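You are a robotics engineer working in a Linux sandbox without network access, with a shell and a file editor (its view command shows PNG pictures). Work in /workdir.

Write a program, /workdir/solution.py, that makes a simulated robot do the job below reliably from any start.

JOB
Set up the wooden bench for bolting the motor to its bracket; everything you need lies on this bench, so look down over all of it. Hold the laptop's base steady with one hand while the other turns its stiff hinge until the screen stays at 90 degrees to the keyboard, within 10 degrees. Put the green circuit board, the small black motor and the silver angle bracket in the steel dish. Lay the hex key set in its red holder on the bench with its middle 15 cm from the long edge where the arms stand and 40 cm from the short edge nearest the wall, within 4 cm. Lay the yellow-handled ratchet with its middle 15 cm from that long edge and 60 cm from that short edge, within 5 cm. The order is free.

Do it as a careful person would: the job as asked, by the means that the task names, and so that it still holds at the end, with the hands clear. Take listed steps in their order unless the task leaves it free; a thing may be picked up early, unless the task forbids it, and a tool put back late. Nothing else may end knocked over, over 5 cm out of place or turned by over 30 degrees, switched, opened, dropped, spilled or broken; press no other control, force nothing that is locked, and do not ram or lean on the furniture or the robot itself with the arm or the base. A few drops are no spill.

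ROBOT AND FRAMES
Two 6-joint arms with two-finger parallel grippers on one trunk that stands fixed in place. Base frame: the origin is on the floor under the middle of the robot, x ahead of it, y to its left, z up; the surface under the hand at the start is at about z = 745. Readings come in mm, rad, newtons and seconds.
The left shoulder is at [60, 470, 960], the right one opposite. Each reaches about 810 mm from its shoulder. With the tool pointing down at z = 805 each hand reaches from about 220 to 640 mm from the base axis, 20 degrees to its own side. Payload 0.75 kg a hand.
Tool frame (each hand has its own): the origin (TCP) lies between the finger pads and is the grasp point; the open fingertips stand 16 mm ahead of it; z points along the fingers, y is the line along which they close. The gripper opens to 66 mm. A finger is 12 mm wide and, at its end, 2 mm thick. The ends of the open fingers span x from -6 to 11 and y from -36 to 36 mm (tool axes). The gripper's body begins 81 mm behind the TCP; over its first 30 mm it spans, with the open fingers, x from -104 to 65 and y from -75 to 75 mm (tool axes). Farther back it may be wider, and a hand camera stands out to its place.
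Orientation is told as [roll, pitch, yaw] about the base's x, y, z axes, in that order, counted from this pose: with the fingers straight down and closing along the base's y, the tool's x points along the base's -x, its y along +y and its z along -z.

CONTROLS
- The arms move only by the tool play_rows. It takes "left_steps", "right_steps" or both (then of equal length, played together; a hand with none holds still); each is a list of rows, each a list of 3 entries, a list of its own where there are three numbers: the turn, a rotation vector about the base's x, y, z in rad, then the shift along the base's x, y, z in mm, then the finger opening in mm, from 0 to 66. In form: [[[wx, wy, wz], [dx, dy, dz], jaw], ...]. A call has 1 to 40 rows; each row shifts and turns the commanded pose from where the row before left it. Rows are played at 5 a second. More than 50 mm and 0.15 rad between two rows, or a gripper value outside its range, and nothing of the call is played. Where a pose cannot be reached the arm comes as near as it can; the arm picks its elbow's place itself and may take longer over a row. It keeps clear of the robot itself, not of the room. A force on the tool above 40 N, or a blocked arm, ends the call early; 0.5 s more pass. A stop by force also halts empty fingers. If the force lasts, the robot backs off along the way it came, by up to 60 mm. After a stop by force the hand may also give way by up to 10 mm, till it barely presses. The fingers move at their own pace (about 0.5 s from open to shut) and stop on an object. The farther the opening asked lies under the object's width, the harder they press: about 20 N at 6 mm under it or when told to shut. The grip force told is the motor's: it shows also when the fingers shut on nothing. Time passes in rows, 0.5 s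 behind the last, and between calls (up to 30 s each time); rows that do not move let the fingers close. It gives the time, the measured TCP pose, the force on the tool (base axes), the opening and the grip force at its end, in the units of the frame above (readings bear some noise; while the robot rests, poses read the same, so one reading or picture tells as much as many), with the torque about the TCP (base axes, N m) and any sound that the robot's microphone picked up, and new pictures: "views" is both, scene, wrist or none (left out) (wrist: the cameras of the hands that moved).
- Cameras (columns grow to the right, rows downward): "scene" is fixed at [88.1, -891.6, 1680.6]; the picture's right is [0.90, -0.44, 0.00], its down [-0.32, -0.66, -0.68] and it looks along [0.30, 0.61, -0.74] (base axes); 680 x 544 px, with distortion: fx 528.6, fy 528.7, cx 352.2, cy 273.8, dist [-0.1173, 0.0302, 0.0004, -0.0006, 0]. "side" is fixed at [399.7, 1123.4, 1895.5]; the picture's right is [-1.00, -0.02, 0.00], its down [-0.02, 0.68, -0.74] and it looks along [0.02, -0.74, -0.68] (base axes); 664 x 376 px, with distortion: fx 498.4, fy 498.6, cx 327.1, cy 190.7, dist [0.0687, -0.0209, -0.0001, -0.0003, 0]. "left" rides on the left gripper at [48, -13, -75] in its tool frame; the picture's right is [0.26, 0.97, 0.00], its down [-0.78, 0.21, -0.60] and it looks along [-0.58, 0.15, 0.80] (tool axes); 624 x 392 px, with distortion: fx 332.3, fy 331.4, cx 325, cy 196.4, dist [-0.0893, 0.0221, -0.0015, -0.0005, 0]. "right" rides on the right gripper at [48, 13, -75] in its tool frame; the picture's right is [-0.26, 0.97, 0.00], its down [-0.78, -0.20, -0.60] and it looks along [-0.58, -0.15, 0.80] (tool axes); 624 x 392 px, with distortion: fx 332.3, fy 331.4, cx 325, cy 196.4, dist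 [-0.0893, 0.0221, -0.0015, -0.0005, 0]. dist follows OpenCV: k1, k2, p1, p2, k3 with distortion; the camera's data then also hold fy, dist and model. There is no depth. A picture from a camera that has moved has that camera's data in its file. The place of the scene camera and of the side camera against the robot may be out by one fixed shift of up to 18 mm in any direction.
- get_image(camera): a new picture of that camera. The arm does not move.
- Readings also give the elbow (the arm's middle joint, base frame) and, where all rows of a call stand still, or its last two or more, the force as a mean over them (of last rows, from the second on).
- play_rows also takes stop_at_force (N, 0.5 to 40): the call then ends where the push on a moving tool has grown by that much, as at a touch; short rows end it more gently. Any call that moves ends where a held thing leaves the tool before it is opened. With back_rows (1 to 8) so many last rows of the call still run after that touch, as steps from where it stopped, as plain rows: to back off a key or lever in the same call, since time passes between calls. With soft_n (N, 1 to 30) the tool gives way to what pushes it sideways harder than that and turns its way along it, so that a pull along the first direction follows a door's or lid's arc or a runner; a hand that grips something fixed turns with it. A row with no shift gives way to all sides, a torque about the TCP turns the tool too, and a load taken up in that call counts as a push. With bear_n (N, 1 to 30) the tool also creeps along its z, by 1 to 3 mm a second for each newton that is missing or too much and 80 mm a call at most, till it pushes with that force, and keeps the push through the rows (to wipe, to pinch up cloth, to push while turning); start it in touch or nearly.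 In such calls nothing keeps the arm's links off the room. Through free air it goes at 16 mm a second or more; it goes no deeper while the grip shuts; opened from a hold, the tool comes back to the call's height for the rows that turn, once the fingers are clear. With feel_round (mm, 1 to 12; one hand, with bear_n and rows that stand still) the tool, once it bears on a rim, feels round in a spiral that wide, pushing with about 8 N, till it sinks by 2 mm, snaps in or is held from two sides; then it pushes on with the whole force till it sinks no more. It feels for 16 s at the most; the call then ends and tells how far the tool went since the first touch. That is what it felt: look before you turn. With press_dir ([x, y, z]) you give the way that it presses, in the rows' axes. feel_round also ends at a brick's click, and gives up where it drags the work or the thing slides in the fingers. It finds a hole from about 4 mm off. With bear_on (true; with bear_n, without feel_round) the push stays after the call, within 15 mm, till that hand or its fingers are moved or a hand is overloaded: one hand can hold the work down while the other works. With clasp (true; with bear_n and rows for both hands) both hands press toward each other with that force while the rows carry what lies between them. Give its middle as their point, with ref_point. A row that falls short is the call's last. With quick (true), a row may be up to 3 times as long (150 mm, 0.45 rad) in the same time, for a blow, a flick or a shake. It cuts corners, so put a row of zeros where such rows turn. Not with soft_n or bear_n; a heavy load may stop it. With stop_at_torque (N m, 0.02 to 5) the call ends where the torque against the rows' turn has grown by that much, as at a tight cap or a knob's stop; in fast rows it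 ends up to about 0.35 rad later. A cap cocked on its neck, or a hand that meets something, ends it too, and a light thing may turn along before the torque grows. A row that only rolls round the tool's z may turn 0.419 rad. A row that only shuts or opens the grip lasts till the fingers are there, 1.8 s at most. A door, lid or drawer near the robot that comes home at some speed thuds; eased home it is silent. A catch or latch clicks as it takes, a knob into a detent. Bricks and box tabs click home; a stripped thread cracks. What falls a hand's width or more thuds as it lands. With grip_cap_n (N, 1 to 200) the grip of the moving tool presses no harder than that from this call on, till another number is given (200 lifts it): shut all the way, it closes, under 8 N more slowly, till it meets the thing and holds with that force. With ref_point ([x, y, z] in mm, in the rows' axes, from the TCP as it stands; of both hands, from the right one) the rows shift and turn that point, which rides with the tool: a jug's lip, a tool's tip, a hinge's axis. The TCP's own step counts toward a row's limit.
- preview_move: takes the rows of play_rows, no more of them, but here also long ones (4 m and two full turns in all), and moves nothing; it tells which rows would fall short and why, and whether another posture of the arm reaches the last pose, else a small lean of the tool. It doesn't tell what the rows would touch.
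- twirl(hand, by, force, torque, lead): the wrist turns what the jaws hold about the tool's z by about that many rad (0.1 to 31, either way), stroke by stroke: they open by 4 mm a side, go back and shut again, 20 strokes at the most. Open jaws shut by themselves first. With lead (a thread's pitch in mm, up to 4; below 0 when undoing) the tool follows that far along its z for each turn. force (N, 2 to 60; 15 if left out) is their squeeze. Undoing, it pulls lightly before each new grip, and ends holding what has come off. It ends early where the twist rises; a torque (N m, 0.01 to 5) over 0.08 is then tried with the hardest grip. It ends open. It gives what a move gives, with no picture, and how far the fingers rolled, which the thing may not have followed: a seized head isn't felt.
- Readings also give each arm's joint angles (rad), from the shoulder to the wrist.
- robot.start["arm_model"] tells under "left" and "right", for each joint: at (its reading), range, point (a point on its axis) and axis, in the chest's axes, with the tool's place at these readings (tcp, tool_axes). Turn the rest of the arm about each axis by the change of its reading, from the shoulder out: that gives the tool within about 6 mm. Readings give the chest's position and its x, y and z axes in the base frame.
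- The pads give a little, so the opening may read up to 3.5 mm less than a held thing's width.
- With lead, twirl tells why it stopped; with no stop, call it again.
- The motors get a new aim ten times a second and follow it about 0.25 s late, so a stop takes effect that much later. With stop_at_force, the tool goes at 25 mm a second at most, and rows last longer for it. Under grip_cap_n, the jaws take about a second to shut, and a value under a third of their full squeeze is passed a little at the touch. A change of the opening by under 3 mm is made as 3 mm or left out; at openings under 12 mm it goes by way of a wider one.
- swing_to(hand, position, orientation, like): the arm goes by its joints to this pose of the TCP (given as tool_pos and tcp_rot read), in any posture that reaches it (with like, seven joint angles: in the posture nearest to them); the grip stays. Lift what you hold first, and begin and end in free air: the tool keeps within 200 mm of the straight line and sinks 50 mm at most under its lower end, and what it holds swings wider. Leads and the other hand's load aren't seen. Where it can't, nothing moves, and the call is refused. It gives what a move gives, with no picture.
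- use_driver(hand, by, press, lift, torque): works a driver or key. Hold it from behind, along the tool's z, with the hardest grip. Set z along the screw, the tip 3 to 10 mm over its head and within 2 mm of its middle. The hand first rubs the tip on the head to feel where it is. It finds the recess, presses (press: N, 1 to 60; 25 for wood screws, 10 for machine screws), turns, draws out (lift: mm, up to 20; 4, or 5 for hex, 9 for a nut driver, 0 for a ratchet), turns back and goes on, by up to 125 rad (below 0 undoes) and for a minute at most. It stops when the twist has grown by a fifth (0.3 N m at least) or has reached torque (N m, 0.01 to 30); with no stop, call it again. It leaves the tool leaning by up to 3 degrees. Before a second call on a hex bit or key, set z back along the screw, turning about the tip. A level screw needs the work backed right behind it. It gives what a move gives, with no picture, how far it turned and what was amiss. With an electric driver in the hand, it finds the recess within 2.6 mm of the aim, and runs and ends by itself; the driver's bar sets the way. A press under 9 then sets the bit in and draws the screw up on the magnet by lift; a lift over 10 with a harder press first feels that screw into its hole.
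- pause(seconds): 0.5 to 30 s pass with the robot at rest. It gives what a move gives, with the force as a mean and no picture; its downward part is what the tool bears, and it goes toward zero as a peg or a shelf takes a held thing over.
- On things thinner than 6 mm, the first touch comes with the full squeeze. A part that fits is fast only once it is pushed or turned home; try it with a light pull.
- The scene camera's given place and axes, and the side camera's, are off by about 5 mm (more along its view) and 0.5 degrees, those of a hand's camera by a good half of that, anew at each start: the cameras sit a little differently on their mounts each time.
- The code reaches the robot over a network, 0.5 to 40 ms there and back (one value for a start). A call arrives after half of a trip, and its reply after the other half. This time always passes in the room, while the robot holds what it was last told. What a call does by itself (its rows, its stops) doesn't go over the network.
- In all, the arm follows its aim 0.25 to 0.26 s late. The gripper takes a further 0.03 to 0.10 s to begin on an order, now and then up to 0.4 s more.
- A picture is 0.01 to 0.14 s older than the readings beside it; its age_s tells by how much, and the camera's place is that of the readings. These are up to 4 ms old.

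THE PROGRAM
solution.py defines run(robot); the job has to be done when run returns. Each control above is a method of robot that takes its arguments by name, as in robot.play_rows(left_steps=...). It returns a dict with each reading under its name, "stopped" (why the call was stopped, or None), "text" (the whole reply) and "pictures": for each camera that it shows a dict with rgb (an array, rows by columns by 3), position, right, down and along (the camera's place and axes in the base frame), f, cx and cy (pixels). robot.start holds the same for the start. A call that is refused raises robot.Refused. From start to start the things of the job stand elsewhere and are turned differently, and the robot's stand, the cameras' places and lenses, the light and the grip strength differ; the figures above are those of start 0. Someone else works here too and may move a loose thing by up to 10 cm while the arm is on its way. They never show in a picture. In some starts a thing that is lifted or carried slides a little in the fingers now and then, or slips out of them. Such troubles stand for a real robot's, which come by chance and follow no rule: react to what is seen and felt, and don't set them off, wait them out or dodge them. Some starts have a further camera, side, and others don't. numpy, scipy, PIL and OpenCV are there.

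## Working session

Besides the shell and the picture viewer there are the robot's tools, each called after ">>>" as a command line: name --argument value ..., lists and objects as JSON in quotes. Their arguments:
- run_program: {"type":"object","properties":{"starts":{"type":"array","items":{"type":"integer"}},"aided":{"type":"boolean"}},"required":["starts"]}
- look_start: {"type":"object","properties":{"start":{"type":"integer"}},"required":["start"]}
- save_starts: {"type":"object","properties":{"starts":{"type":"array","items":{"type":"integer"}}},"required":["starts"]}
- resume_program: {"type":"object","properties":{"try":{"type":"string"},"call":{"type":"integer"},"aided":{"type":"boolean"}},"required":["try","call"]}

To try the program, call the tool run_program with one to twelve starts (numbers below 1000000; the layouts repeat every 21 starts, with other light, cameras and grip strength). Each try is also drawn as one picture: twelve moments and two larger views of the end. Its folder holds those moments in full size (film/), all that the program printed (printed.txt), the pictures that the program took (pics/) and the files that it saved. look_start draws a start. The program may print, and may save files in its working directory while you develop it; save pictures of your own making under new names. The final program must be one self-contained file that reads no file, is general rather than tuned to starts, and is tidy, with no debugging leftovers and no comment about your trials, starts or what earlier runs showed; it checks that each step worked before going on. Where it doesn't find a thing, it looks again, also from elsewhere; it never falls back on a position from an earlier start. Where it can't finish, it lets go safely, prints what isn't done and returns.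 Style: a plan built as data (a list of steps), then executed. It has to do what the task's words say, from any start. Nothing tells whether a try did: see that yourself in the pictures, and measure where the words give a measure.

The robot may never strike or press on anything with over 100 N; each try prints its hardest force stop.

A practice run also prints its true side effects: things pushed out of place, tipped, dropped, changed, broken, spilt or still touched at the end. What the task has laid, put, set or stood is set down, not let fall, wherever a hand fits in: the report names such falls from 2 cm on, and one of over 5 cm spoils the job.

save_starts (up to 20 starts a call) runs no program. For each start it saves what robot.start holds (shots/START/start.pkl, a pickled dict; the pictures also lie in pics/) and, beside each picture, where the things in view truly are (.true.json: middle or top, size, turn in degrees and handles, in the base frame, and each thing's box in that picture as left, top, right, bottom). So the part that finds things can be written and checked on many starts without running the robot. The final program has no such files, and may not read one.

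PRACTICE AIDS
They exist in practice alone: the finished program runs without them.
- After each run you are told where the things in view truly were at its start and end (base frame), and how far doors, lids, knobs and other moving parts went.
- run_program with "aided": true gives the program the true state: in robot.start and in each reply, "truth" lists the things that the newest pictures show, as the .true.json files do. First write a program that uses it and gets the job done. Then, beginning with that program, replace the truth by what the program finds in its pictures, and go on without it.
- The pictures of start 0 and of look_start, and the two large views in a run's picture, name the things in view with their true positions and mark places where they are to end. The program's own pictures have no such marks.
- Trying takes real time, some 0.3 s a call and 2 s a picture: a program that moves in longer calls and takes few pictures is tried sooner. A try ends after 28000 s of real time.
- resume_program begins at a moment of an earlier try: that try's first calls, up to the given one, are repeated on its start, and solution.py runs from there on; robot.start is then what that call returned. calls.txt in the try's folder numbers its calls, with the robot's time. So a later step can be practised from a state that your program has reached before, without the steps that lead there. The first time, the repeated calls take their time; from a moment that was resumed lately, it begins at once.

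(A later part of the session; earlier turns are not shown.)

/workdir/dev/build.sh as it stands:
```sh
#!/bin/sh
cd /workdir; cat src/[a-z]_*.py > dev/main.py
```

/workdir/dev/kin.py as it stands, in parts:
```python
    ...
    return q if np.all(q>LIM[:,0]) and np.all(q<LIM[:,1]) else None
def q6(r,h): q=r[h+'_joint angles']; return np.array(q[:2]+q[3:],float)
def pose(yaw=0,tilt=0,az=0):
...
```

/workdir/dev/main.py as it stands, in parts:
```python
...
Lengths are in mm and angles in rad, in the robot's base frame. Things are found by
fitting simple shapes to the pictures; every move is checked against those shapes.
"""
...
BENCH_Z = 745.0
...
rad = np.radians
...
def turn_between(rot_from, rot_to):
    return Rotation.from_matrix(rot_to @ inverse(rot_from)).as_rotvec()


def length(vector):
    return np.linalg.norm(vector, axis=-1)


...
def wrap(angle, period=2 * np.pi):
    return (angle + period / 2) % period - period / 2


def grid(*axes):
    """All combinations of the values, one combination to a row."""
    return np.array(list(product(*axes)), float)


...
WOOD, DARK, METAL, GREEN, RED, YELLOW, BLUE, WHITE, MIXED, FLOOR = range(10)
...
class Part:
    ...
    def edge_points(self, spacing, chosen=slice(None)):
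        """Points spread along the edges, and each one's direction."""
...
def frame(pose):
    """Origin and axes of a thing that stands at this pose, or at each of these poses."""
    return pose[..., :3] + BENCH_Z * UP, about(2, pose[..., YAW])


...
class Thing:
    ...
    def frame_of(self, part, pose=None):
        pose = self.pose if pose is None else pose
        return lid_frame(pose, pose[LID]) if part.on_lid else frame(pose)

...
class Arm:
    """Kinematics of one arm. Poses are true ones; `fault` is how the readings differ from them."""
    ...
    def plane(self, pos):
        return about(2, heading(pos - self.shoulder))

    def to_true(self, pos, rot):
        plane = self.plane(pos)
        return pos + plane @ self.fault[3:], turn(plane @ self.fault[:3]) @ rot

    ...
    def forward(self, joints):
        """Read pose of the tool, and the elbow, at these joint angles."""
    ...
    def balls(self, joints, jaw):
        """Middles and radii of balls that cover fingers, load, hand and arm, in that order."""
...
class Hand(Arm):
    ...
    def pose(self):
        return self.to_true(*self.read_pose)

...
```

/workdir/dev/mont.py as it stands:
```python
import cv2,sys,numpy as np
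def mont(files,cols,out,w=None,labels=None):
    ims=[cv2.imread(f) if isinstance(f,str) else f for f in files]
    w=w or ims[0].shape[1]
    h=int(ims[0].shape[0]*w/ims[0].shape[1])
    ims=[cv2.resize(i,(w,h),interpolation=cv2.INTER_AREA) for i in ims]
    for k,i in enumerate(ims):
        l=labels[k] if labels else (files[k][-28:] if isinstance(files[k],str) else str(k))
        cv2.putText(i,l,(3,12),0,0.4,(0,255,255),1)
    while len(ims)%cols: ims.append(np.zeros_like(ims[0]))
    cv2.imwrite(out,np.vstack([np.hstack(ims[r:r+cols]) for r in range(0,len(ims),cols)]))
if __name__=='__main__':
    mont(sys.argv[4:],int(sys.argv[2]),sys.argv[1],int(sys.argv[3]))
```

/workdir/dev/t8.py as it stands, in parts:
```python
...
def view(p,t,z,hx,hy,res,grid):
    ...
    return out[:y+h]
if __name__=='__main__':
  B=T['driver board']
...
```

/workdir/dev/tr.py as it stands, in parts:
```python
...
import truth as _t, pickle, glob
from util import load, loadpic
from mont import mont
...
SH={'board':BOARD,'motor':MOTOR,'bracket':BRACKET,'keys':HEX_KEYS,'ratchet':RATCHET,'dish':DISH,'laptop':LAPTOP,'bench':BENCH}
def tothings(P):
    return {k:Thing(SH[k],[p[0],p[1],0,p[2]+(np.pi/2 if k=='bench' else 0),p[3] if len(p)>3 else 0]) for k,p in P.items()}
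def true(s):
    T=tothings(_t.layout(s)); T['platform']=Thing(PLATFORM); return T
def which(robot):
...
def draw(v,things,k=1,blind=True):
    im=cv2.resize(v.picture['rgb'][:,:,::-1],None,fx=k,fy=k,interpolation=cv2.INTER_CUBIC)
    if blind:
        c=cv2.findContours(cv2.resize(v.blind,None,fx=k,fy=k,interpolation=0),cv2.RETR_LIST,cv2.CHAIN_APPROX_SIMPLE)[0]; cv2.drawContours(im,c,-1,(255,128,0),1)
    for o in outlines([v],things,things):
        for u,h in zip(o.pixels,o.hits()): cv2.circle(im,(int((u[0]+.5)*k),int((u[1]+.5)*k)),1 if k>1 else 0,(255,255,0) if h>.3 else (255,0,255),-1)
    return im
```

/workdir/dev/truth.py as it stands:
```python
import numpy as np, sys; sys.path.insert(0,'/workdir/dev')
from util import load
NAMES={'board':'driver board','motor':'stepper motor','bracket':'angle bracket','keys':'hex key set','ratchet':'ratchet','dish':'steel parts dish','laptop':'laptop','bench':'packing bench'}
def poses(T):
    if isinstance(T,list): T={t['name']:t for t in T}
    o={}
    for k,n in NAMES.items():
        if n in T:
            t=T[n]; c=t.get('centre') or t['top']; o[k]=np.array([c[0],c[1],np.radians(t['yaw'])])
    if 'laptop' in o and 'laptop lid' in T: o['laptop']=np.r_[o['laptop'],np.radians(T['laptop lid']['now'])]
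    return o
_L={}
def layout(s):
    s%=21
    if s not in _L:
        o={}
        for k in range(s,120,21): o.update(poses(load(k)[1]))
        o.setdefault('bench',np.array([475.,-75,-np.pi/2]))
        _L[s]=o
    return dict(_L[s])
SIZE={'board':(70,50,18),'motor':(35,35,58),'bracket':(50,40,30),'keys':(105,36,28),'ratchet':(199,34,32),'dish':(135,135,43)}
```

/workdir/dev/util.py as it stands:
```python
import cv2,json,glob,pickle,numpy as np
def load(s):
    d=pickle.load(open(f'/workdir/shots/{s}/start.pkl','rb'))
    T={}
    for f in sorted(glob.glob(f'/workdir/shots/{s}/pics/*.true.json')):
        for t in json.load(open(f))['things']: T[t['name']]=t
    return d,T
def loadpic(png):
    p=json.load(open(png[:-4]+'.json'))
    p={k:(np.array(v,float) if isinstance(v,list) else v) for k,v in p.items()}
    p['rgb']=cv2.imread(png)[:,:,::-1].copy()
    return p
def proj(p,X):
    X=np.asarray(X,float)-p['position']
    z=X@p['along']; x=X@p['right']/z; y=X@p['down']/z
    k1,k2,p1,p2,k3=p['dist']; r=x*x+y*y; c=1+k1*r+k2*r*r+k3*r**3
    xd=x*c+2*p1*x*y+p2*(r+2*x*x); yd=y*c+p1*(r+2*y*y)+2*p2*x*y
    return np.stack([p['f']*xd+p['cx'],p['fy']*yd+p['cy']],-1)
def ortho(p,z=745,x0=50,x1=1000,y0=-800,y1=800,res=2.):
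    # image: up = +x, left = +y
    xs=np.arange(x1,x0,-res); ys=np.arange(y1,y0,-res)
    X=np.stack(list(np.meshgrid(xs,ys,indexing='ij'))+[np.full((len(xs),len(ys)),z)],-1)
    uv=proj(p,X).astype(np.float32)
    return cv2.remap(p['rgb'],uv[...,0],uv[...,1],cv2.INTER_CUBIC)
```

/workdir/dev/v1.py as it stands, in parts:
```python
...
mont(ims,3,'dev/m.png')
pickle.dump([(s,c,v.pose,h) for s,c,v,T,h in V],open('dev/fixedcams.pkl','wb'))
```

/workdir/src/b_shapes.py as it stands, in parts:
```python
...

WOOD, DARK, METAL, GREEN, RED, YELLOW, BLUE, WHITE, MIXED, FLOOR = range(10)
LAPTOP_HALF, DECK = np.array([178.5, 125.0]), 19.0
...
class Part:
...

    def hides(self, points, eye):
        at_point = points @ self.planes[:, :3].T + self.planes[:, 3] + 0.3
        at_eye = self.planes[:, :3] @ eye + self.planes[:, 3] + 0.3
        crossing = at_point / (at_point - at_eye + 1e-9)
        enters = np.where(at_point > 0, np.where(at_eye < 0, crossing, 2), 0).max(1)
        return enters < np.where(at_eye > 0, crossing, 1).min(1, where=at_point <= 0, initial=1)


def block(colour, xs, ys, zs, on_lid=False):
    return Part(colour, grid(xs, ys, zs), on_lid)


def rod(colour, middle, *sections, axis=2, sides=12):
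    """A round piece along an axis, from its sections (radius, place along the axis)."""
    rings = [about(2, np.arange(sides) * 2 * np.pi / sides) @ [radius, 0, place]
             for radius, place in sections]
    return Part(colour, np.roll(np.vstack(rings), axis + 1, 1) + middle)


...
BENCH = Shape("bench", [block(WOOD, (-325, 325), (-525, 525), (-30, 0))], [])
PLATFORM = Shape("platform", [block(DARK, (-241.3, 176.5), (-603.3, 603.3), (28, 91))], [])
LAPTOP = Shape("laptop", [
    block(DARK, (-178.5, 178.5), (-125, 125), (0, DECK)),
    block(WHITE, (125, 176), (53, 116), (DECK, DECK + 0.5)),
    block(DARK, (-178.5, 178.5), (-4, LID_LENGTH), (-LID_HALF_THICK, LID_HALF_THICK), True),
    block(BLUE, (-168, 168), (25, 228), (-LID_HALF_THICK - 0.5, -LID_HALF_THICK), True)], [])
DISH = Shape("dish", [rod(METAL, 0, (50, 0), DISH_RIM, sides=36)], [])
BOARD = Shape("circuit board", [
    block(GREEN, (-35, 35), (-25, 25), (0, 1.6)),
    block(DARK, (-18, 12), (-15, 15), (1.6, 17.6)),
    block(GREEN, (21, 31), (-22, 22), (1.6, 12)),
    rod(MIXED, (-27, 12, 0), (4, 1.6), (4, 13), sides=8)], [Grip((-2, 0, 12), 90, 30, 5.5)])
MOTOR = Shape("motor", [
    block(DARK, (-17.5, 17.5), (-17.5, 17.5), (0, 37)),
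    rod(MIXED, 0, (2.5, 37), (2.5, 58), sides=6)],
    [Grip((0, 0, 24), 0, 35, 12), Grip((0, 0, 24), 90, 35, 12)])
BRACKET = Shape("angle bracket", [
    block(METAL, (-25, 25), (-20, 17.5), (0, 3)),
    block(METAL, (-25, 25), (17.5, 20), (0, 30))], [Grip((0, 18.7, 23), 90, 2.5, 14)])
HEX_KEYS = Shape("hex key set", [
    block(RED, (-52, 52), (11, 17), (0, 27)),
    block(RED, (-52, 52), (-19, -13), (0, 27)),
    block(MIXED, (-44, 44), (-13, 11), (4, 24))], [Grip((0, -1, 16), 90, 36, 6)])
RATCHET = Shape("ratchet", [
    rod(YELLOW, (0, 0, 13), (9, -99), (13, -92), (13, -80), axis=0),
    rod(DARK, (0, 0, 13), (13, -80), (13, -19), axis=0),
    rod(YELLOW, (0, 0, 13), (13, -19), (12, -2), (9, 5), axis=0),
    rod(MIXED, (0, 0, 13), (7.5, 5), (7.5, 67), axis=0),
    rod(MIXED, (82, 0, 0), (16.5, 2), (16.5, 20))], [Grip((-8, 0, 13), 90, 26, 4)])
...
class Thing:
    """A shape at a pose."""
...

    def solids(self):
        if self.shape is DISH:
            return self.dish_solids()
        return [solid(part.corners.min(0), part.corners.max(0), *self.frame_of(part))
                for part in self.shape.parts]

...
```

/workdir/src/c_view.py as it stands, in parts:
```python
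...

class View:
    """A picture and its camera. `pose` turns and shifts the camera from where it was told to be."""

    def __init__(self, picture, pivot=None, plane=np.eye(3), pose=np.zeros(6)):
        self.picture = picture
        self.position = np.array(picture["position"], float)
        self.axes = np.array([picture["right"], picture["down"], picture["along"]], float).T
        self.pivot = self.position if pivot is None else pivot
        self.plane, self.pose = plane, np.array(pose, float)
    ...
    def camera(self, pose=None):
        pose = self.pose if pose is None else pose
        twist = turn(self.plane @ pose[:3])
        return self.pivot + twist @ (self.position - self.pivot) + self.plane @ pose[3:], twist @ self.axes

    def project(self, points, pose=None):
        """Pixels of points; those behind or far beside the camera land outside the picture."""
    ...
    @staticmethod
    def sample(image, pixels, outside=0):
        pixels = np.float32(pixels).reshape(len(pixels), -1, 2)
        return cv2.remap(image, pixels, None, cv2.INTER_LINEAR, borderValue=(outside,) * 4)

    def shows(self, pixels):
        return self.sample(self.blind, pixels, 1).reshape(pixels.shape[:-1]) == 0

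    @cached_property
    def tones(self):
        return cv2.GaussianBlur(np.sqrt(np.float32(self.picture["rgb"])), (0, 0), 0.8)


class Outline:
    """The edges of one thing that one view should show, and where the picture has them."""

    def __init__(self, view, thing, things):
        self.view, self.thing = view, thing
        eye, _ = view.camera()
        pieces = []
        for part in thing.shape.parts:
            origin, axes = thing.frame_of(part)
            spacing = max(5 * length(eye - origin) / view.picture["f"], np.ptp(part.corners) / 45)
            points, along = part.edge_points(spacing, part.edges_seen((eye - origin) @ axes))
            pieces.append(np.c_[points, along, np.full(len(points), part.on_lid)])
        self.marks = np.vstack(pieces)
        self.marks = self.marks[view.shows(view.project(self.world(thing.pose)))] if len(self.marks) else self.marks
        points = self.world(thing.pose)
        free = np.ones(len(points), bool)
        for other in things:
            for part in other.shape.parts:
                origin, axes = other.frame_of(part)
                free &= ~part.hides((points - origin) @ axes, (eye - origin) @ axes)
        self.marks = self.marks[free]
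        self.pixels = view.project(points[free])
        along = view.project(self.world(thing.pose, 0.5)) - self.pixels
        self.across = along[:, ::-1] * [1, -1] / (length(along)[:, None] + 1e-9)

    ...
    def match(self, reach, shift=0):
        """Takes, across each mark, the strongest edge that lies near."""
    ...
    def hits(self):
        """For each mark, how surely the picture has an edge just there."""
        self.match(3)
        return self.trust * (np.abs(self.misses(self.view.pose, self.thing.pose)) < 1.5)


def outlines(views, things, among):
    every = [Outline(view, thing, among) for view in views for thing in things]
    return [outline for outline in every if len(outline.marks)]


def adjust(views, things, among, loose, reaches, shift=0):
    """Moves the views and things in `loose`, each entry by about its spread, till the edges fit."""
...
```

```bash
cd /workdir; cut -c1-150 runs/013_start1/calls.txt | sed -n 13,22p; python3 - <<'E'
import sys; sys.path.insert(0,'/workdir/dev')
from tr import *
E={'look':[],'hove':[]}
for f in glob.glob('runs/013_*/log.pkl'):
    for l in pickle.load(open(f,'rb')):
        if l['err'] is not None: E[l['tag'][:4]].append(l['err'])
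for k,e in E.items(): e=np.array(e); print(k,len(e),e.mean(0),e.std(0),e.min(0),e.max(0))
L=pickle.load(open('runs/013_start1/log.pkl','rb'))
for l in L:
    if 'dish' in l['tag'] or 'keys' in l['tag']: print(l['tag'],l['joints']['left'].round(2).tolist(),l['read']['left'][0],[t['centre'] for t in l['truth'] if 'dish' in t['name']])
E
```

```text
13 24.9 s get_image
14 27.1 s play_rows
15 33.4 s play_rows
16 33.4 s get_image
17 35.3 s play_rows
18 35.3 s get_image
19 37.7 s play_rows
20 43.2 s play_rows
21 46.6 s play_rows
22 46.6 s get_image
look 65 [-1.1  0.4  0.4] [1.8 2.2 7.2] [ -6.   -5.9 -12.6] [ 3.8  4.5 14.2]
hove 50 [-0.2  0.7 -3.4] [2.  1.6 6.6] [ -4.3  -2.7 -17.9] [ 4.7  4.  14.1]
look keys [0.6, 0.2, 2.02, -0.01, 0.97, 1.53] [347.7 276.3 860.1] [[566.0, 217.0, 767.0]]
hover keys [0.51, 0.29, 2.07, -0.02, 0.83, 1.46] [362.2 302.8 818.4] [[566.0, 217.0, 767.0]]
look dish [0.1, 1.14, 0.65, 0.69, 1.55, -2.06] [605.9 288.7 815.9] [[566.0, 217.0, 767.0]]
hover dish [0.16, 1.11, 0.78, 0.71, 1.45, -2.05] [586.2 251.6 796.2] [[561.0, 187.0, 767.0]]
```

View /workdir/runs/013_start1/film.png

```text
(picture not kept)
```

```bash
cd /workdir; python3 - <<'E'
s=open('src/c_view.py').read()
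s=s.replace('''    @cached_property
    def tones''','''    def cover(self, middles, radii):
        """Marks the pixels that these balls take up as blind."""
        eye, axes = self.camera()
        depths = (middles - eye) @ axes[:, 2]
        for pixel, depth, radius in zip(self.project(middles), depths, radii):
            if depth > radius + 12:
                size = int(self.picture["f"] * (radius + 2.5) / depth)
                cv2.circle(self.blind, pixel.astype(int).tolist(), size, 1, -1)

    @cached_property
    def tones''')
s+='''def align(view, things, among, reach):
    """The shift of the picture, up to `reach` pixels, under which most edges meet."""
    seen = outlines([view], things, among)
    if not seen:
        return 0
    pixels, across = (np.vstack([getattr(o, name) for o in seen]) for name in ("pixels", "across"))
    shifts = grid(*[np.arange(-reach, reach + 1, 3)] * 2)
    soft = cv2.GaussianBlur(view.tones, (0, 0), 2.0)
    one, other = (pixels + shifts[:, None] + side * across for side in (3, -3))
    rise = length(view.sample(soft, one) - view.sample(soft, other)) * (view.shows(one) & view.shows(other))
    return shifts[(rise.clip(max=6).sum(1) * (1 - 0.2 * (length(shifts) / reach) ** 2)).argmax()]


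'''
open('src/c_view.py','w').write(s)
E
cat >> dev/tr.py <<'E'
def truth_of(l):
    T=true(l['layout'])
    for k,t in tothings(_t.poses(l['truth'])).items():
        if k!='laptop' or t.pose[4]: T[k]=t
    return T
def mkview(l,fault=None):
    A={s:Arm(s) for s in('left','right')}; c=l['cam']
    if c in A:
        if fault is not None: A[c].fault=fault
        p=l['read'][c][0]; v=View(l['pic'],p,A[c].plane(p),A[c].fault)
    else: v=View(l['pic'])
    for s,a in A.items(): v.cover(*a.balls(l['joints'][s],l['width'][s]))
    return v
E
cat > dev/v2.py <<'E'
from tr import *
out={}; ims=[]
for f in sorted(glob.glob('runs/013_*/log.pkl')):
    L=pickle.load(open(f,'rb')); F={'left':np.zeros(6),'right':np.zeros(6)}; st=f.split('_start')[1][:-8]; txt=''
    for i,l in enumerate(L):
        T=truth_of(l); th=list(T.values()); c=l['cam']
        if c in F:
            v=mkview(l,F[c]); first=l['tag']=='start'
            adjust([v],th,th,{v:[.05]*3+[10]*3 if first else [.02]*3+[6]*3},(12,9,7,5,4,3,3),align(v,th,th,45 if first else 30))
        else:
            v=mkview(l); adjust([v],th,th,{v:[.01]*3+[10]*3},(12,9,6,4,3,3))
        H=np.hstack([o.hits() for o in outlines([v],th,th)]); h=H.mean(); txt+=f' {h*100:.0f}'
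        if c in F and h>.4: F[c]=v.pose
        out[st,i]=(v.pose,h,len(H))
        if st in('3','79') and c in F: ims.append(draw(v,th))
    print(st,txt,flush=True)
pickle.dump(out,open('dev/fits.pkl','wb')); mont(ims[:20],4,'dev/m.png',480)
E
sh dev/build.sh; export OMP_NUM_THREADS=1; time python3 dev/v2.py 2>&1 | tail -15
```

```text
0  80 73 73 78 76 68 70 70 92 47
1  71 61 74 77 79 80 62 60 65 70 31 22 44 37 47 35
113  76 71 77 81 84 82 77 75 89 76 73 52
15  41 57 71 78 66 76 69 63 47 57 42 58 44 44
17  61 54 72 73 64 60 47 56 71 67 72 72 60 60 59 52
18  44 56 70 79 70 71 70 82 96 66 51
20  91 60 80 76 88 86 69 78 78 58 79 58 53
27  66 64 76 74 67 66 72 82 92 46
3  77 69 81 74 26 36 49 59 56 86 73 65 62 51 47 50
66  73 68 77 81 19 33 48 62 75 80 72 60 56 51 50 55
79  66 69 81 76 81 74 67 69 45 58 71 42 41
93  73 47 78 66 57 75 75 67 65 73 67 86 71 70 57 51
real	0m51.418s
user	0m49.680s
sys	0m2.865s
```

View /workdir/dev/m.png

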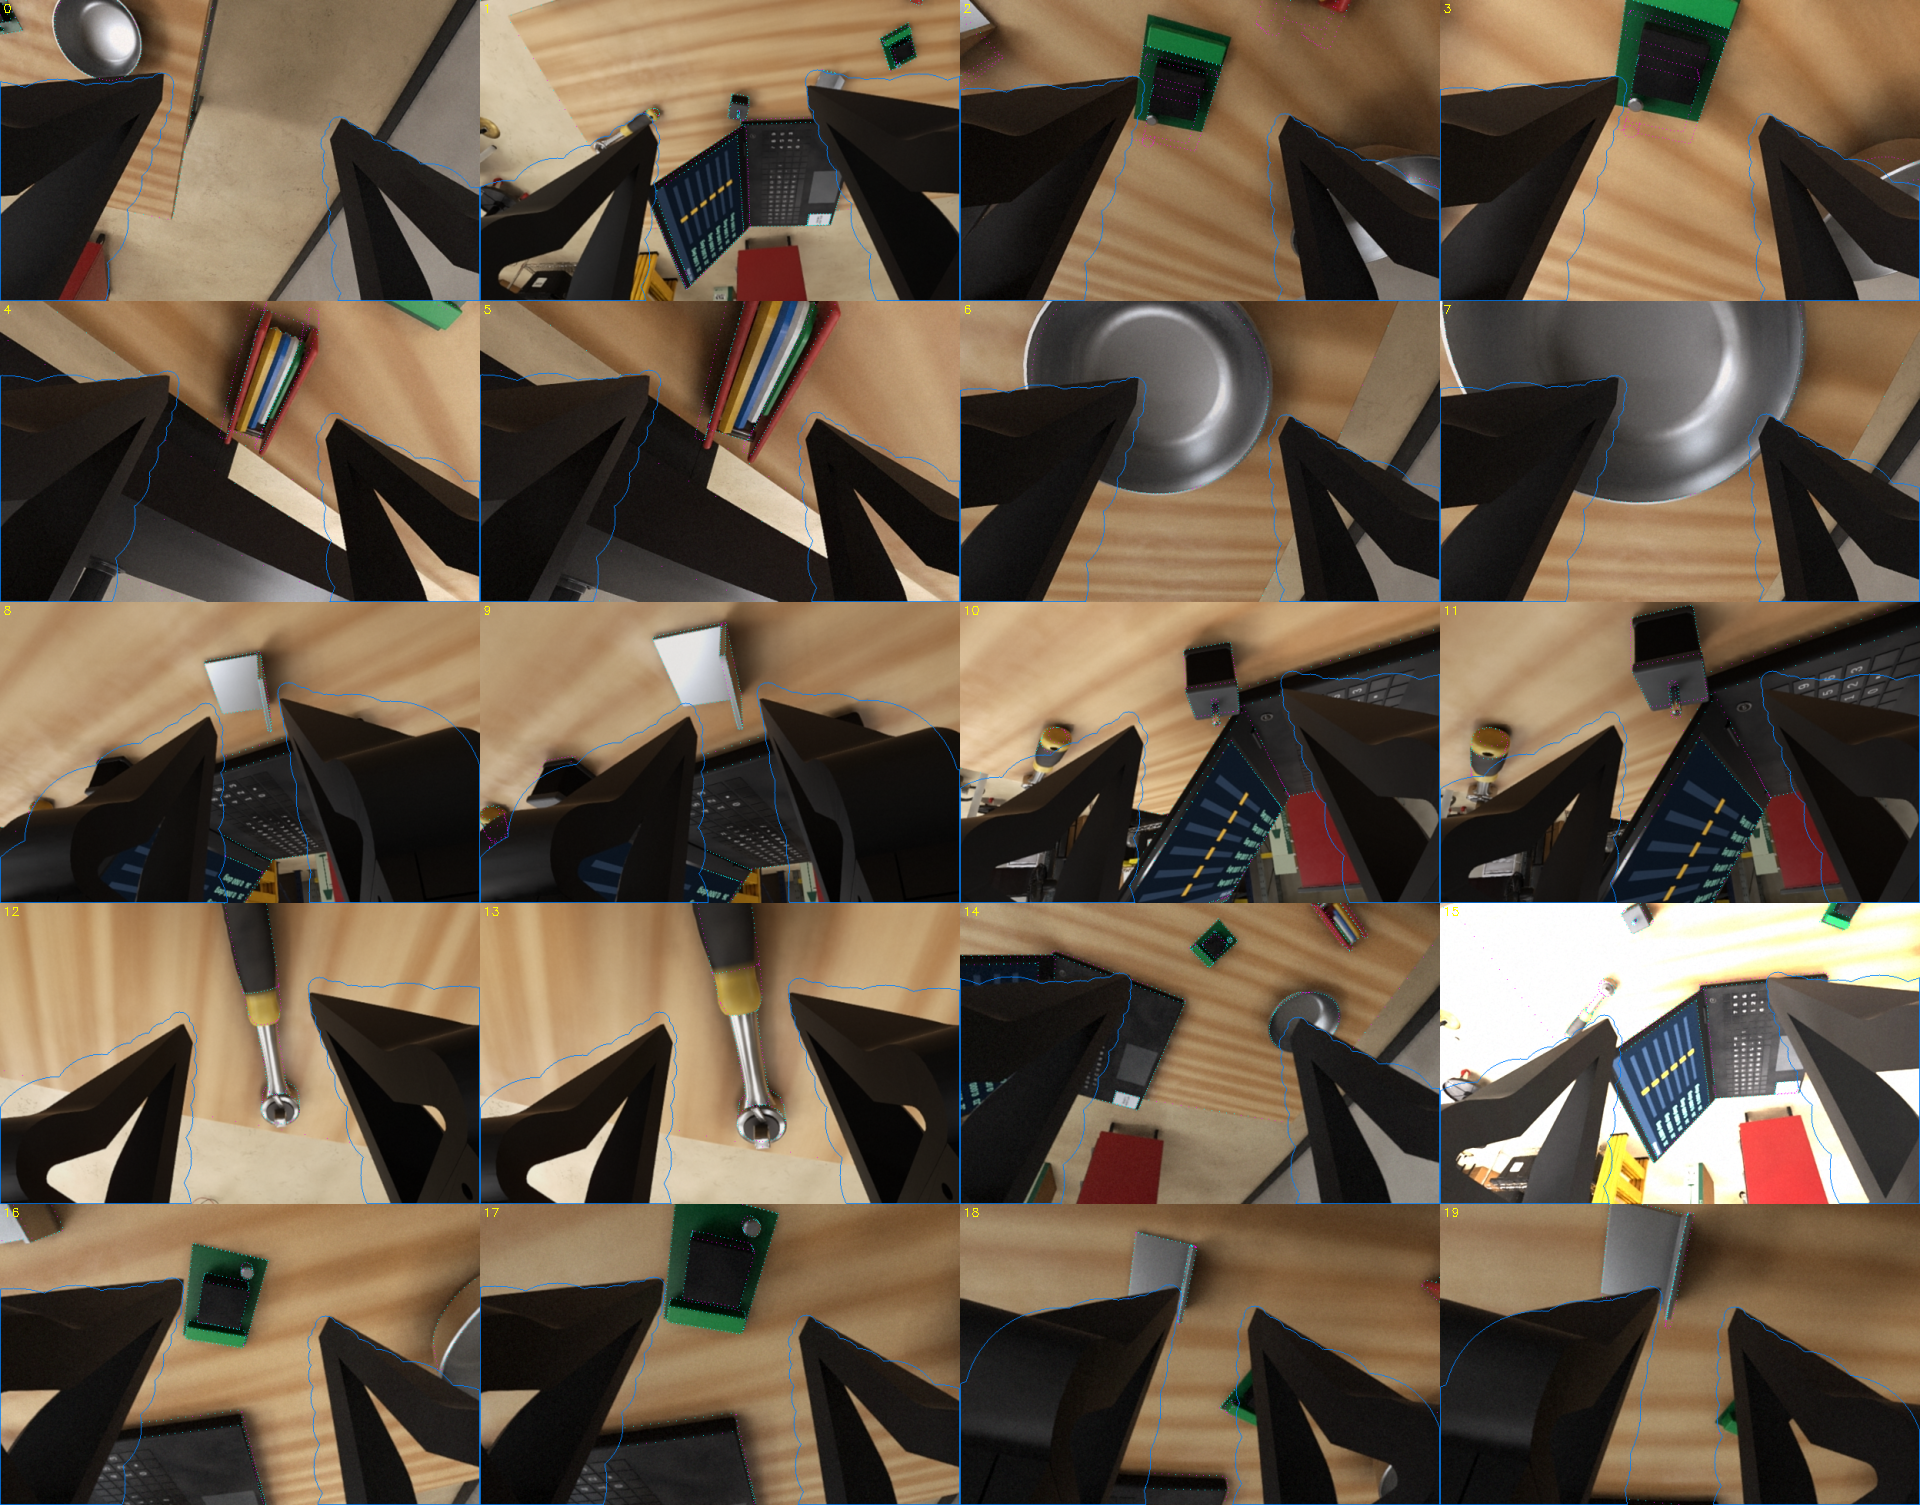

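```bash
cd /workdir; cat > dev/v3.py <<'E'
from tr import *
from scipy.optimize import least_squares
fits=pickle.load(open('dev/fits.pkl','rb'))
R={'plane':[], 'joint':[]}; Q=[]
for f in sorted(glob.glob('runs/013_*/log.pkl')):
    L=pickle.load(open(f,'rb')); st=f.split('_start')[1][:-8]
    for c in('left','right'):
        D=[]
        for i,l in enumerate(L):
            if l['cam']==c and fits[st,i][1]>.55 and not l['tag'].startswith('hover'):
                a=Arm(c); a.fault=fits[st,i][0]; q=l['joints'][c]; p,r=a.to_true(*l['read'][c]); D.append((q,l['read'][c],p,r,a.fault,l['tag']))
        if len(D)<3: continue
        a=Arm(c)
        def rj(x):
            o=[]
            for q,(p0,r0),p,r,F,_ in D:
                pp,rr,_=a.forward(q+x); pa,ra,_=a.forward(q); pp=pp+p0-pa
                pl=a.plane(p0); o.append(np.r_[pl.T@turn_between(rr,r)*150,pl.T@(p-pp)])
            return np.array(o)
        x=least_squares(lambda x:rj(x).ravel(),np.zeros(6)).x; k=np.sqrt(len(D)/(len(D)-1)); R['joint']+=list(rj(x)*k); Q.append(x)
        F=np.array([d[4] for d in D]); R['plane']+=list((F-F.mean(0))*[150,150,150,1,1,1]*k)
        if st in('17','93'):
            for d in D: print(st,c,d[5],np.degrees(d[4][:3]),d[4][3:])
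for k,r in R.items(): r=np.array(r); print(k,np.degrees(r[:,:3].std(0)/150).round(2).tolist(),r[:,3:].std(0))
print('joint offs deg mean',np.degrees(np.mean(Q,0)),'std',np.degrees(np.std(Q,0)))
E
python3 dev/v3.py
```

```text
17 left start [-0.3  0.7  0.7] [-2.5  4.   1.6]
17 left look board [-0.7  2.1  1.8] [-0.6  2.8  0.8]
17 left look keys [-1.2  1.2  0.6] [-2.1  2.7  5.7]
17 left look dish [-0.6  1.4  1. ] [ 3.6 -2.7 -2. ]
93 left start [-2.3 -1.4 -0.8] [ 6.5 -0.1 13.4]
93 left look board [-1.  -2.4 -1.1] [ 2.6 -3.   2.3]
93 left look bracket [-1.5 -2.3  0. ] [ 3.5 -7.   3.5]
93 left look keys [-0.5 -2.5  1. ] [2.2 0.3 3.3]
93 left look dish [-1.  -2.3  1. ] [ 2.   0.3 -0.9]
plane [0.67, 0.89, 0.94] [3.4 4.1 3.9]
joint [0.82, 0.98, 0.58] [3.7 4.2 4.2]
joint offs deg mean [ 0.   0.1 -0.2 -0.2  0.3 -0.6] std [0.6 0.4 0.5 1.7 1.  2. ]
```

```bash
cd /workdir; cat > dev/v4.py <<'E'
from tr import *
fits=pickle.load(open('dev/fits.pkl','rb'))
def labels(v,T):
    H,W=v.blind.shape; im=np.full((H,W),-1,np.int16); eye=v.camera()[0]
    def fill(pts,val):
        u=v.project(pts); loc=(pts-eye)@v.camera()[1]; u=u[loc[:,2]>.35*length(loc)]
        if len(u)>2: cv2.fillConvexPoly(im,cv2.convexHull(u.round().astype(np.int32)),val)
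    o,ax=frame(T['bench'].pose)
    for grow,val in((90,FLOOR),(0,WOOD)):
        for x in np.linspace(-1,1,9)[:-1]:
            for y in np.linspace(-1,1,13)[:-1]: fill(o+(grid((x,x+.25),(y,y+1/6),(0,))*[325+grow,525+grow,0])@ax.T,val)
    items=[]
    for n,(k,t) in enumerate(T.items()):
        if k=='bench': continue
        for p in t.shape.parts:
            og,a=t.frame_of(p); P=og+np.vstack([p.edge_points(15)[0],p.corners])@a.T
            items.append((-length(eye-og)+(P[:,2].max()-745)*1.0+(p.colour==BLUE)*((eye-og)@a[:,2]<0 and 20 or -20)-(k=='platform')*0,P,p.colour+20*(1+list(SH).index(k) if k in SH else 0)))
    for _,P,val in sorted(items,key=lambda i:i[0]): fill(P,val)
    im[v.blind>0]=-1
    k=np.ones((3,3),np.uint8) if v.picture['f']>400 else np.ones((7,7),np.uint8)
    return np.where(cv2.erode(im,k)==cv2.dilate(im,k),im,-1)
V=[]
for f in sorted(glob.glob('runs/013_*/log.pkl')):
    L=pickle.load(open(f,'rb')); st=f.split('_start')[1][:-8]
    for i,l in enumerate(L):
        if fits[st,i][1]>.5 and l['tag'][:5]!='hover':
            v=mkview(l,fits[st,i][0] if l['cam'] in('left','right') else None); v.pose=fits[st,i][0]; V.append((st,l['cam'],v,truth_of(l)))
for s,c,pose,h in pickle.load(open('dev/fixedcams.pkl','rb')):
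    d,_=load(s); v=View(d['pictures'][c],pose=pose)
    for sd in('left','right'): v.cover(*Arm(sd).balls(np.delete(d[sd+'_joint angles'],2),66))
    V.append((str(s),c,v,true(s)))
D=[]; rng=np.random.default_rng(0)
for st,c,v,T in V:
    lab=labels(v,T); rgb=cv2.GaussianBlur(v.picture['rgb'].astype(np.float32),(0,0),.7); d={}
    for val in np.unique(lab):
        if val>=0: x=rgb[lab==val]; d[int(val)]=x[rng.choice(len(x),min(len(x),400 if val in(0,9) else 60),replace=False)]
    D.append((st,c,d))
pickle.dump(D,open('dev/colours.pkl','wb'))
E
python3 dev/v4.py; cat > dev/v5.py <<'E'
from tr import *
D=pickle.load(open('dev/colours.pkl','rb'))
def feat(x):
    c=np.log(x+10); return np.stack([c.mean(-1),c[...,0]-c[...,1],c[...,2]-(c[...,0]+c[...,1])/2],-1)
W=np.array([feat(np.median(d[0],0)) for _,_,d in D if 0 in d]); print('wood abs',np.percentile(W,[0,2,10,50,90,98,100],axis=0).round(2).T.tolist())
S={}
for st,c,d in D:
    if 0 not in d: continue
    w=np.median(feat(d[0]),0)
    if w[2]>-.2: print('pale',st,c,np.median(d[0],0),{k:np.median(d[k],0).round().tolist() for k in(21,23,41,62,122,141) if k in d}); continue
    for k,x in d.items(): S.setdefault(k,[]).append(feat(x)-w)
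names=['']+list(SH); cols='WOOD DARK METAL GREEN RED YELLOW BLUE WHITE MIXED FLOOR'.split(); ims=[]
for k in sorted(S):
    x=np.vstack(S[k]); print(f'{names[k//20]:8}{cols[k%20]:7}',np.percentile(x,[3,15,50,85,97],axis=0).T.astype(float).round(2).tolist())
E
python3 dev/v5.py
```

```text
wood abs [[4.62, 4.74, 4.9, 5.05, 5.25, 5.41, 5.58], [-0.0, 0.01, 0.14, 0.21, 0.26, 0.28, 0.33], [-0.58, -0.51, -0.47, -0.41, -0.32, -0.23, -0.0]]
pale 18 left [112.3 110.4  90.8] {21: [10.0, 15.0, 19.0], 23: [9.0, 44.0, 32.0], 41: [3.0, 3.0, 4.0], 62: [130.0, 164.0, 194.0], 122: [121.0, 150.0, 172.0]}
pale 18 left [144.1 144.2 120.5] {122: [77.0, 98.0, 115.0], 141: [15.0, 18.0, 16.0]}
pale 79 right [254.3 254.3 253.3] {21: [65.0, 64.0, 64.0], 23: [80.0, 252.0, 153.0], 41: [203.0, 201.0, 203.0], 141: [95.0, 92.0, 93.0]}
        WOOD    [[-0.65, -0.25, 0.0, 0.17, 0.29], [-0.08, -0.05, 0.0, 0.06, 0.1], [-0.15, -0.09, 0.0, 0.08, 0.15]]
        DARK    [[-1.71, -1.47, -1.23, -0.79, -0.49], [-0.23, -0.21, -0.18, -0.1, -0.0], [0.13, 0.29, 0.41, 0.46, 0.48]]
        FLOOR   [[-1.39, -0.26, 0.11, 0.32, 0.43], [-0.19, -0.16, -0.12, -0.08, -0.0], [0.04, 0.13, 0.19, 0.28, 0.36]]
board   DARK    [[-2.44, -2.14, -1.75, -1.46, -1.19], [-0.91, -0.49, -0.23, -0.17, -0.09], [0.18, 0.31, 0.39, 0.44, 0.48]]
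board   GREEN   [[-1.85, -1.51, -1.06, -0.67, -0.33], [-1.53, -1.31, -0.93, -0.38, -0.19], [-0.06, 0.04, 0.26, 0.4, 0.5]]
board   MIXED   [[-1.45, -1.13, -0.59, -0.2, 0.23], [-0.59, -0.35, -0.21, -0.15, -0.03], [-0.04, 0.14, 0.34, 0.42, 0.46]]
motor   DARK    [[-2.37, -2.04, -1.2, -0.65, -0.4], [-0.25, -0.21, -0.1, 0.04, 0.12], [-0.09, 0.04, 0.29, 0.43, 0.48]]
motor   MIXED   [[-1.63, -1.36, -0.9, 0.04, 0.26], [-0.29, -0.25, -0.2, -0.1, 0.06], [-0.1, 0.26, 0.41, 0.48, 0.53]]
bracket METAL   [[-1.71, -1.16, -0.61, -0.0, 0.36], [-0.24, -0.21, -0.16, 0.01, 0.07], [-0.09, 0.07, 0.34, 0.43, 0.47]]
keys    RED     [[-1.3, -0.96, -0.67, -0.37, -0.11], [-0.26, 0.04, 0.42, 0.68, 0.84], [-0.46, -0.3, -0.13, 0.1, 0.38]]
keys    MIXED   [[-1.55, -0.81, -0.31, 0.03, 0.25], [-0.51, -0.29, -0.13, 0.05, 0.35], [-0.65, -0.12, 0.31, 0.58, 0.91]]
ratchet DARK    [[-1.71, -1.2, -0.78, -0.58, -0.27], [-0.18, -0.16, -0.11, -0.02, 0.08], [-0.23, 0.08, 0.28, 0.36, 0.39]]
ratchet YELLOW  [[-0.99, -0.56, -0.09, 0.14, 0.25], [-0.14, -0.1, -0.05, 0.02, 0.13], [-0.63, -0.42, -0.22, -0.05, 0.24]]
ratchet MIXED   [[-1.27, -0.83, -0.34, 0.16, 0.35], [-0.2, -0.17, -0.12, -0.03, 0.05], [-0.06, 0.11, 0.27, 0.36, 0.4]]
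dish    METAL   [[-1.2, -0.88, -0.55, 0.07, 0.46], [-0.25, -0.22, -0.19, -0.14, 0.03], [-0.01, 0.32, 0.39, 0.45, 0.49]]
laptop  DARK    [[-1.93, -1.53, -1.14, -0.74, -0.41], [-0.24, -0.22, -0.18, -0.1, 0.02], [0.06, 0.29, 0.4, 0.45, 0.49]]
laptop  BLUE    [[-1.63, -1.54, -1.24, -0.74, -0.24], [-0.75, -0.63, -0.52, -0.38, -0.1], [0.08, 0.56, 0.82, 0.97, 1.06]]
laptop  WHITE   [[-0.02, 0.21, 0.38, 0.49, 0.55], [-0.25, -0.24, -0.22, -0.17, -0.1], [0.28, 0.36, 0.44, 0.49, 0.51]]
```

```bash
cd /workdir; python3 - <<'E'
s=open('src/b_shapes.py').read()
a=s.index('    def hides('); b=s.index('def block(')
s=s[:a]+'''    def met(self, points, eye, grown):
        """At what share of the way from the eye to each point the part is met, if at all."""
        normals = np.float32(self.planes[:, :3])
        outside = np.float32(normals @ eye + self.planes[:, 3] - grown)[:, None]
        closing = normals @ np.float32(eye - points).T + np.float32(1e-6)
        share = outside / closing
        enters = np.where(closing > 0, share, 0).max(0)
        return np.where(enters < np.where(closing < 0, share, 9).min(0), enters, np.inf)


'''+s[b:]
s=s.replace('''    def solids(self):''','''    def met(self, points, eye, grown=0.0):
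        """Shares of the way from the eye to the points (columns) at which each part is met."""
        frames = [self.frame_of(part) for part in self.shape.parts]
        return np.array([part.met((points - origin) @ axes, (eye - origin) @ axes, grown)
                         for part, (origin, axes) in zip(self.shape.parts, frames)])

    def solids(self):''')
s=s.replace("WOOD, DARK, METAL, GREEN, RED, YELLOW, BLUE, WHITE, MIXED, FLOOR = range(10)","WOOD, DARK, METAL, GREEN, RED, YELLOW, BLUE, WHITE, MIXED, BARE, FLOOR = range(11)")
s=s.replace('''    rod(YELLOW, (0, 0, 13), (9, -99), (13, -92), (13, -80), axis=0),
    rod(DARK, (0, 0, 13), (13, -80), (13, -19), axis=0),
    rod(YELLOW, (0, 0, 13), (13, -19), (12, -2), (9, 5), axis=0),
    rod(MIXED, (0, 0, 13), (7.5, 5), (7.5, 67), axis=0),''','''    rod(YELLOW, (0, 0, 13), (8, -99), (12.5, -92), (13, -80), axis=0),
    rod(DARK, (0, 0, 13), (13, -80), (13.5, -50), (11, -19), axis=0),
    rod(YELLOW, (0, 0, 13), (11, -19), (11.5, -4), (9, 5), axis=0),
    rod(MIXED, (0, 0, 13), (7, 5), (7, 67), axis=0),''')
open('src/b_shapes.py','w').write(s)
s=open('src/c_view.py').read()
s=s.replace('''        free = np.ones(len(points), bool)
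        for other in things:
            for part in other.shape.parts:
                origin, axes = other.frame_of(part)
                free &= ~part.hides((points - origin) @ axes, (eye - origin) @ axes)
''','''        free = np.all([other.met(points, eye, -0.3).min(0) > 1 for other in things], 0)
''')
s=s.replace('''

class Outline:''','''
    @cached_property
    def evidence(self):
        """For each colour, how much each pixel speaks for it (1) or against it (-1)."""
        def ramp(value, low, high):
            return ((value - low) / (high - low)).clip(0, 1)

        rgb = cv2.GaussianBlur(np.float32(self.picture["rgb"]), (0, 0), 0.7)
        r, g, b = np.log(rgb + 10).transpose(2, 0, 1)
        hues = np.dstack([(r + g + b) / 3, r - g, b - (r + g) / 2])
        pixels = self.project(grid(np.arange(230, 760, 12), np.arange(-480, 480, 12), [BENCH_Z]))
        top = self.sample(hues, pixels)[self.shows(pixels), 0]
        wood = PLAIN_WOOD
        if len(top) > 20:
            top = top[top[:, 0] >= np.percentile(top[:, 0], 90) - 0.8]
            wood = np.median(top[top[:, 2] <= np.percentile(top[:, 2], 75)], 0)
            if wood[0] > GLARE:
                wood = np.r_[wood[0] + 0.1, PLAIN_WOOD[1:]]
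        light, redder, bluer = np.float32(hues - wood).transpose(2, 0, 1)
        glare = ramp(rgb[..., 0], 243, 252)
        pale = (bluer - redder) / 0.59          # 0 on wood, 1 on anything grey
        green = ramp(-redder - 0.3 * bluer.clip(0), 0.16, 0.4)
        red = ramp(redder, 0.15, 0.35)
        yellow = ramp(-bluer - 1.6 * redder, 0.1, 0.22) * (1 - green)
        grey = np.maximum(ramp(pale, 0.35, 0.7) * (1 - glare), ramp(-light, 0.9, 1.4))
        foreign = np.max([grey, green, red, yellow * (1 - glare)], 0)
        grey = grey * (1 - green) * (1 - red)
        woody = (1 - 2 * ramp(pale, 0.05, 0.5)) * ramp(light, -0.9, -0.5) * (1 - glare)
        return np.array([
            woody, 2 * grey * ramp(-light, 0.1, 0.6) - 1, 2 * grey - 1 + glare,
            green + foreign - 1, red + foreign - 1, np.maximum(yellow + foreign - 1, -0.3),
            ramp(bluer, 0.5, 0.7) + foreign - 1, 2 * ramp(light, -0.3, 0.1) * np.maximum(grey, glare) - 1,
            foreign - 0.3, -foreign, -woody], np.float32)


class Outline:''')
s=s.replace('''class View:''','''PLAIN_WOOD = np.array([5.05, 0.19, -0.4])       # the bench's lightness and hues in white light
GLARE = 5.4                                     # from this lightness on, its hues are washed out


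class View:''')
s+='''def plan_points(low, counts, step):
    x, y = np.meshgrid(*(low[k] + step * np.arange(counts[k]) for k in (0, 1)), indexing="ij")
    return np.dstack([x, y, np.full(x.shape, BENCH_Z)])


def scores(view, trials, known, step, shifts):
    """How well trial things (first axis), moved by up to `shifts` steps, fit, and how much is seen."""
    eye, _ = view.camera()
    shape, middle = trials[0].shape, trials[0].pose[:2]
    corners = np.vstack([origin + part.corners @ axes.T for trial in trials for part in shape.parts
                         for origin, axes in [trial.frame_of(part)]])
    flat = (eye + (corners - eye) * (eye[2] - BENCH_Z) / (eye[2] - corners[:, 2:]).clip(60))[:, :2]
    flat = flat.clip(middle - 650, middle + 650)
    low = flat.min(0) - 5 * step
    counts = (np.ptp(flat, axis=0) / step).astype(int) + 11
    points = plan_points(low, counts, step).reshape(-1, 3)
    window = plan_points(low - shifts * step, counts + 2 * shifts, step)
    pixels = view.project(window)
    shown = view.shows(pixels)
    for other in known:
        covered = np.isfinite(other.met(window[shown], eye, 2.5).min(0))
        shown[shown] = (covered | (shape is LAPTOP)) if other.shape is BENCH else ~covered
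    around = FLOOR if shape is BENCH else BARE
    colours = np.array([part.colour for part in shape.parts])
    maps = {colour: view.sample(view.evidence[colour], pixels) * shown for colour in {*colours, around}}
    fits, seen = [], []
    for trial in trials:
        met = trial.met(points, eye)
        body = np.isfinite(met.min(0)).reshape(counts)
        painted = np.where(body, colours[met.argmin(0)].reshape(counts), -1)
        painted[(cv2.dilate(np.uint8(body), np.ones((7, 7))) > 0) & ~body] = around
        area = body.sum() + 1
        fits.append(sum(cv2.matchTemplate(image, np.float32(painted == colour), cv2.TM_CCORR)
                        for colour, image in maps.items()) / area)
        seen.append(cv2.matchTemplate(np.float32(shown), np.float32(body), cv2.TM_CCORR) / area)
    return np.array([fits, seen])


def search(views, shape, poses, known, step, reach, count=1):
    """The things (with their fit) that suit the colours best, within reach of these poses."""
    trials = [Thing(shape, pose) for pose in poses]
    shifts = (np.broadcast_to(reach, 2) / step).astype(int)
    fits, seen = sum(scores(view, trials, known, step, shifts) for view in views)
    fits, found = fits / (seen + 0.3), []
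    for _ in range(count):
        k, i, j = np.unravel_index(fits.argmax(), fits.shape)
        found.append((fits[k, i, j], Thing(shape, poses[k] + np.r_[step * ([i, j] - shifts), 0, 0, 0])))
        apart = int(40 / step)
        fits[:, max(i - apart, 0):i + apart, max(j - apart, 0):j + apart] = -9
    return found


def varied(pose, yaws, lids=(0,)):
    return pose + grid([0], [0], [0], rad(yaws), rad(lids))


def locate(views, shape, middle, reach, known):
    """The best match (fit, thing) for a shape within reach of a place on the bench."""
    step, yaws, lids = SEARCHES.get(shape.name, (3.5, range(0, 360, 15), [0]))
    rough = search(views, shape, varied(np.r_[middle, 0, 0, 0], yaws, lids), known, step, reach, 3)
    turns = np.linspace(-0.8, 0.8, 7) * np.ptp(yaws[:2]) if len(yaws) > 1 else [0]
    tilts = np.arange(-15, 16, 7.5) if shape is LAPTOP else [0]
    return max((search(views, shape, varied(thing.pose, turns, tilts), known, 0.55 * step, 5 * step)[0]
                for fit, thing in rough if fit >= rough[0][0] - 0.2), key=lambda match: match[0])


SEARCHES = {"bench": (12, range(-60, 61, 4), [0]), "laptop": (11, range(0, 360, 10), [60, 95, 130]),
            "dish": (5, [0], [0]), "motor": (3.5, range(0, 90, 15), [0]),
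            "ratchet": (4, range(0, 360, 10), [0])}


'''
open('src/c_view.py','w').write(s)
E
cat > dev/v6.py <<'E'
from tr import *
import time
SPREAD=lambda sh:[10,10,0,.1*(sh is not DISH),.15*(sh is LAPTOP)]
def survey(views):
    known=[Thing(PLATFORM)]; F={}; R={}
    for v in views: adjust([v],known,known,{v:[.006]*3+[9]*3},(8,6,4,3),align(v,known,known,15))
    for sh in(BENCH,LAPTOP):
        f,t=locate(views,sh,(540,0) if sh is BENCH else known[1].pose[:2],(200,350) if sh is BENCH else (350,520),known); F[sh.name]=f; R[sh.name]=t; known.append(t)
        adjust(views,[t],known,{t:SPREAD(sh)},(7,5,4,3))
    adjust(views,known,known,{**{v:[.003]*3+[4]*3 for v in views},**{t:SPREAD(t.shape) for t in known[1:]}},(4,3))
    todo={sh.name:(sh,None) for sh in(DISH,RATCHET,HEX_KEYS,BOARD,MOTOR,BRACKET)}
    while todo:
        for n,(sh,m) in todo.items():
            if m is None: todo[n]=sh,locate(views,sh,(known[1].pose[0]-60,known[1].pose[1]),(330,560),known)
        n=max(todo,key=lambda n:todo[n][1][0]); f,t=todo.pop(n)[1]; F[n]=f; R[n]=t
        if f>.3: known.append(t); adjust(views,[t],known,{t:SPREAD(t.shape)},(3,2))
        for n2,(sh,m) in todo.items():
            if length(m[1].pose[:2]-t.pose[:2])<140: todo[n2]=sh,None
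    return R,F,known
def report(tag,R,F,T):
    txt=''
    for k,sh in SH.items():
        d=R[sh.name].pose-T[k].pose; per={'motor':np.pi/2,'dish':1e-9,'keys':np.pi,'bench':np.pi}.get(k,2*np.pi); e=length(d[:2]); a=abs(np.degrees(wrap(d[3],per)))
        txt+=f" {k[:3]} {F[sh.name]*100:.0f}:{e:.0f}/{a:.0f}"+(f"/{np.degrees(d[4]):.0f}" if k=='laptop' else '')+('!!' if e>15 or a>15 else '')
    print(tag,txt,flush=True)
if __name__=='__main__':
  cams=sys.argv[1].split(',')
  for st in sys.argv[2:]:
    t0=time.time(); f=f'runs/013_start{st}/log.pkl'; L=pickle.load(open(f,'rb')); views=[mkview(l) for l in L if l['tag']=='park' and l['cam'] in cams]
    R,F,known=survey(views); report(f'{st} {time.time()-t0:.0f}s',R,F,true(int(st)))
E
sed -i 's/^from util import load, loadpic/from util import load, loadpic\ncv2.setNumThreads(1)/' dev/tr.py; sh dev/build.sh; export OMP_NUM_THREADS=1 OPENBLAS_NUM_THREADS=1; (python3 dev/v6.py scene,side 0 1 3 20 79 66 > /tmp/a.txt 2>&1 & python3 dev/v6.py scene,side 18 17 15 113 27 93 > /tmp/b.txt 2>&1; wait); tail -n 8 /tmp/a.txt /tmp/b.txt | cut -c1-200
```

```text
==> /tmp/a.txt <==
0 30s  boa 29:1/2 mot 62:3/2 bra 28:6/150!! key 37:1/1 rat 33:2/0 dis 68:1/0 lap 61:2/1/-0 ben 42:7/1
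1 28s  boa 33:3/1 mot 42:2/0 bra 35:200/118!! key 41:5/0 rat 5:865/66!! dis 72:6/0 lap 48:4/0/-19 ben 31:308/57!!
3 25s  boa 36:1/0 mot 0:124/15!! bra 48:186/93!! key 32:1/1 rat 28:2/3 dis 70:4/0 lap 68:1/0/1 ben 39:2/0
20 28s  boa 34:1/1 mot 47:1/5 bra 24:262/122!! key 35:1/0 rat 21:357/108!! dis 68:2/0 lap 48:3/0/-21 ben 23:183/2!!
79 26s  boa 28:1/0 mot 49:3/2 bra 42:1/175!! key 43:1/1 rat 33:4/1 dis 75:2/0 lap 73:3/0/0 ben 40:1/0
66 23s  boa 31:1/1 mot 46:1/16!! bra 54:1/1 key 34:1/0 rat 36:1/0 dis 77:1/0 lap 72:1/0/-0 ben 39:0/0

==> /tmp/b.txt <==
18 29s  boa 40:2/0 mot 57:1/15!! bra 42:1/1 key 21:3/1 rat 32:2/1 dis 77:2/0 lap 51:1/1/-49 ben 42:200/33!!
17 21s  boa 37:2/0 mot 37:0/8 bra 6:2/3 key 36:1/1 rat 13:1/0 dis 66:3/0 lap 70:2/1/0 ben 49:1/0
15 23s  boa 34:2/175!! mot 42:1/1 bra 36:2/0 key 10:13/1 rat 32:1/0 dis 74:1/0 lap 65:2/0/-0 ben 41:1/0
113 23s  boa 38:2/1 mot 14:656/31!! bra 38:1/2 key 28:0/2 rat 17:4/179!! dis 72:4/0 lap 38:11/1/-18 ben 41:285/49!!
27 29s  boa 29:5/0 mot 60:2/8 bra 32:106/84!! key 35:1/1 rat 18:3/0 dis 59:3/0 lap 50:4/1/2 ben 38:1/0
93 26s  boa 24:2/1 mot 39:2/5 bra 0:414/152!! key 38:3/0 rat 27:1/0 dis 66:5/0 lap 66:1/0/2 ben 49:2/0
```

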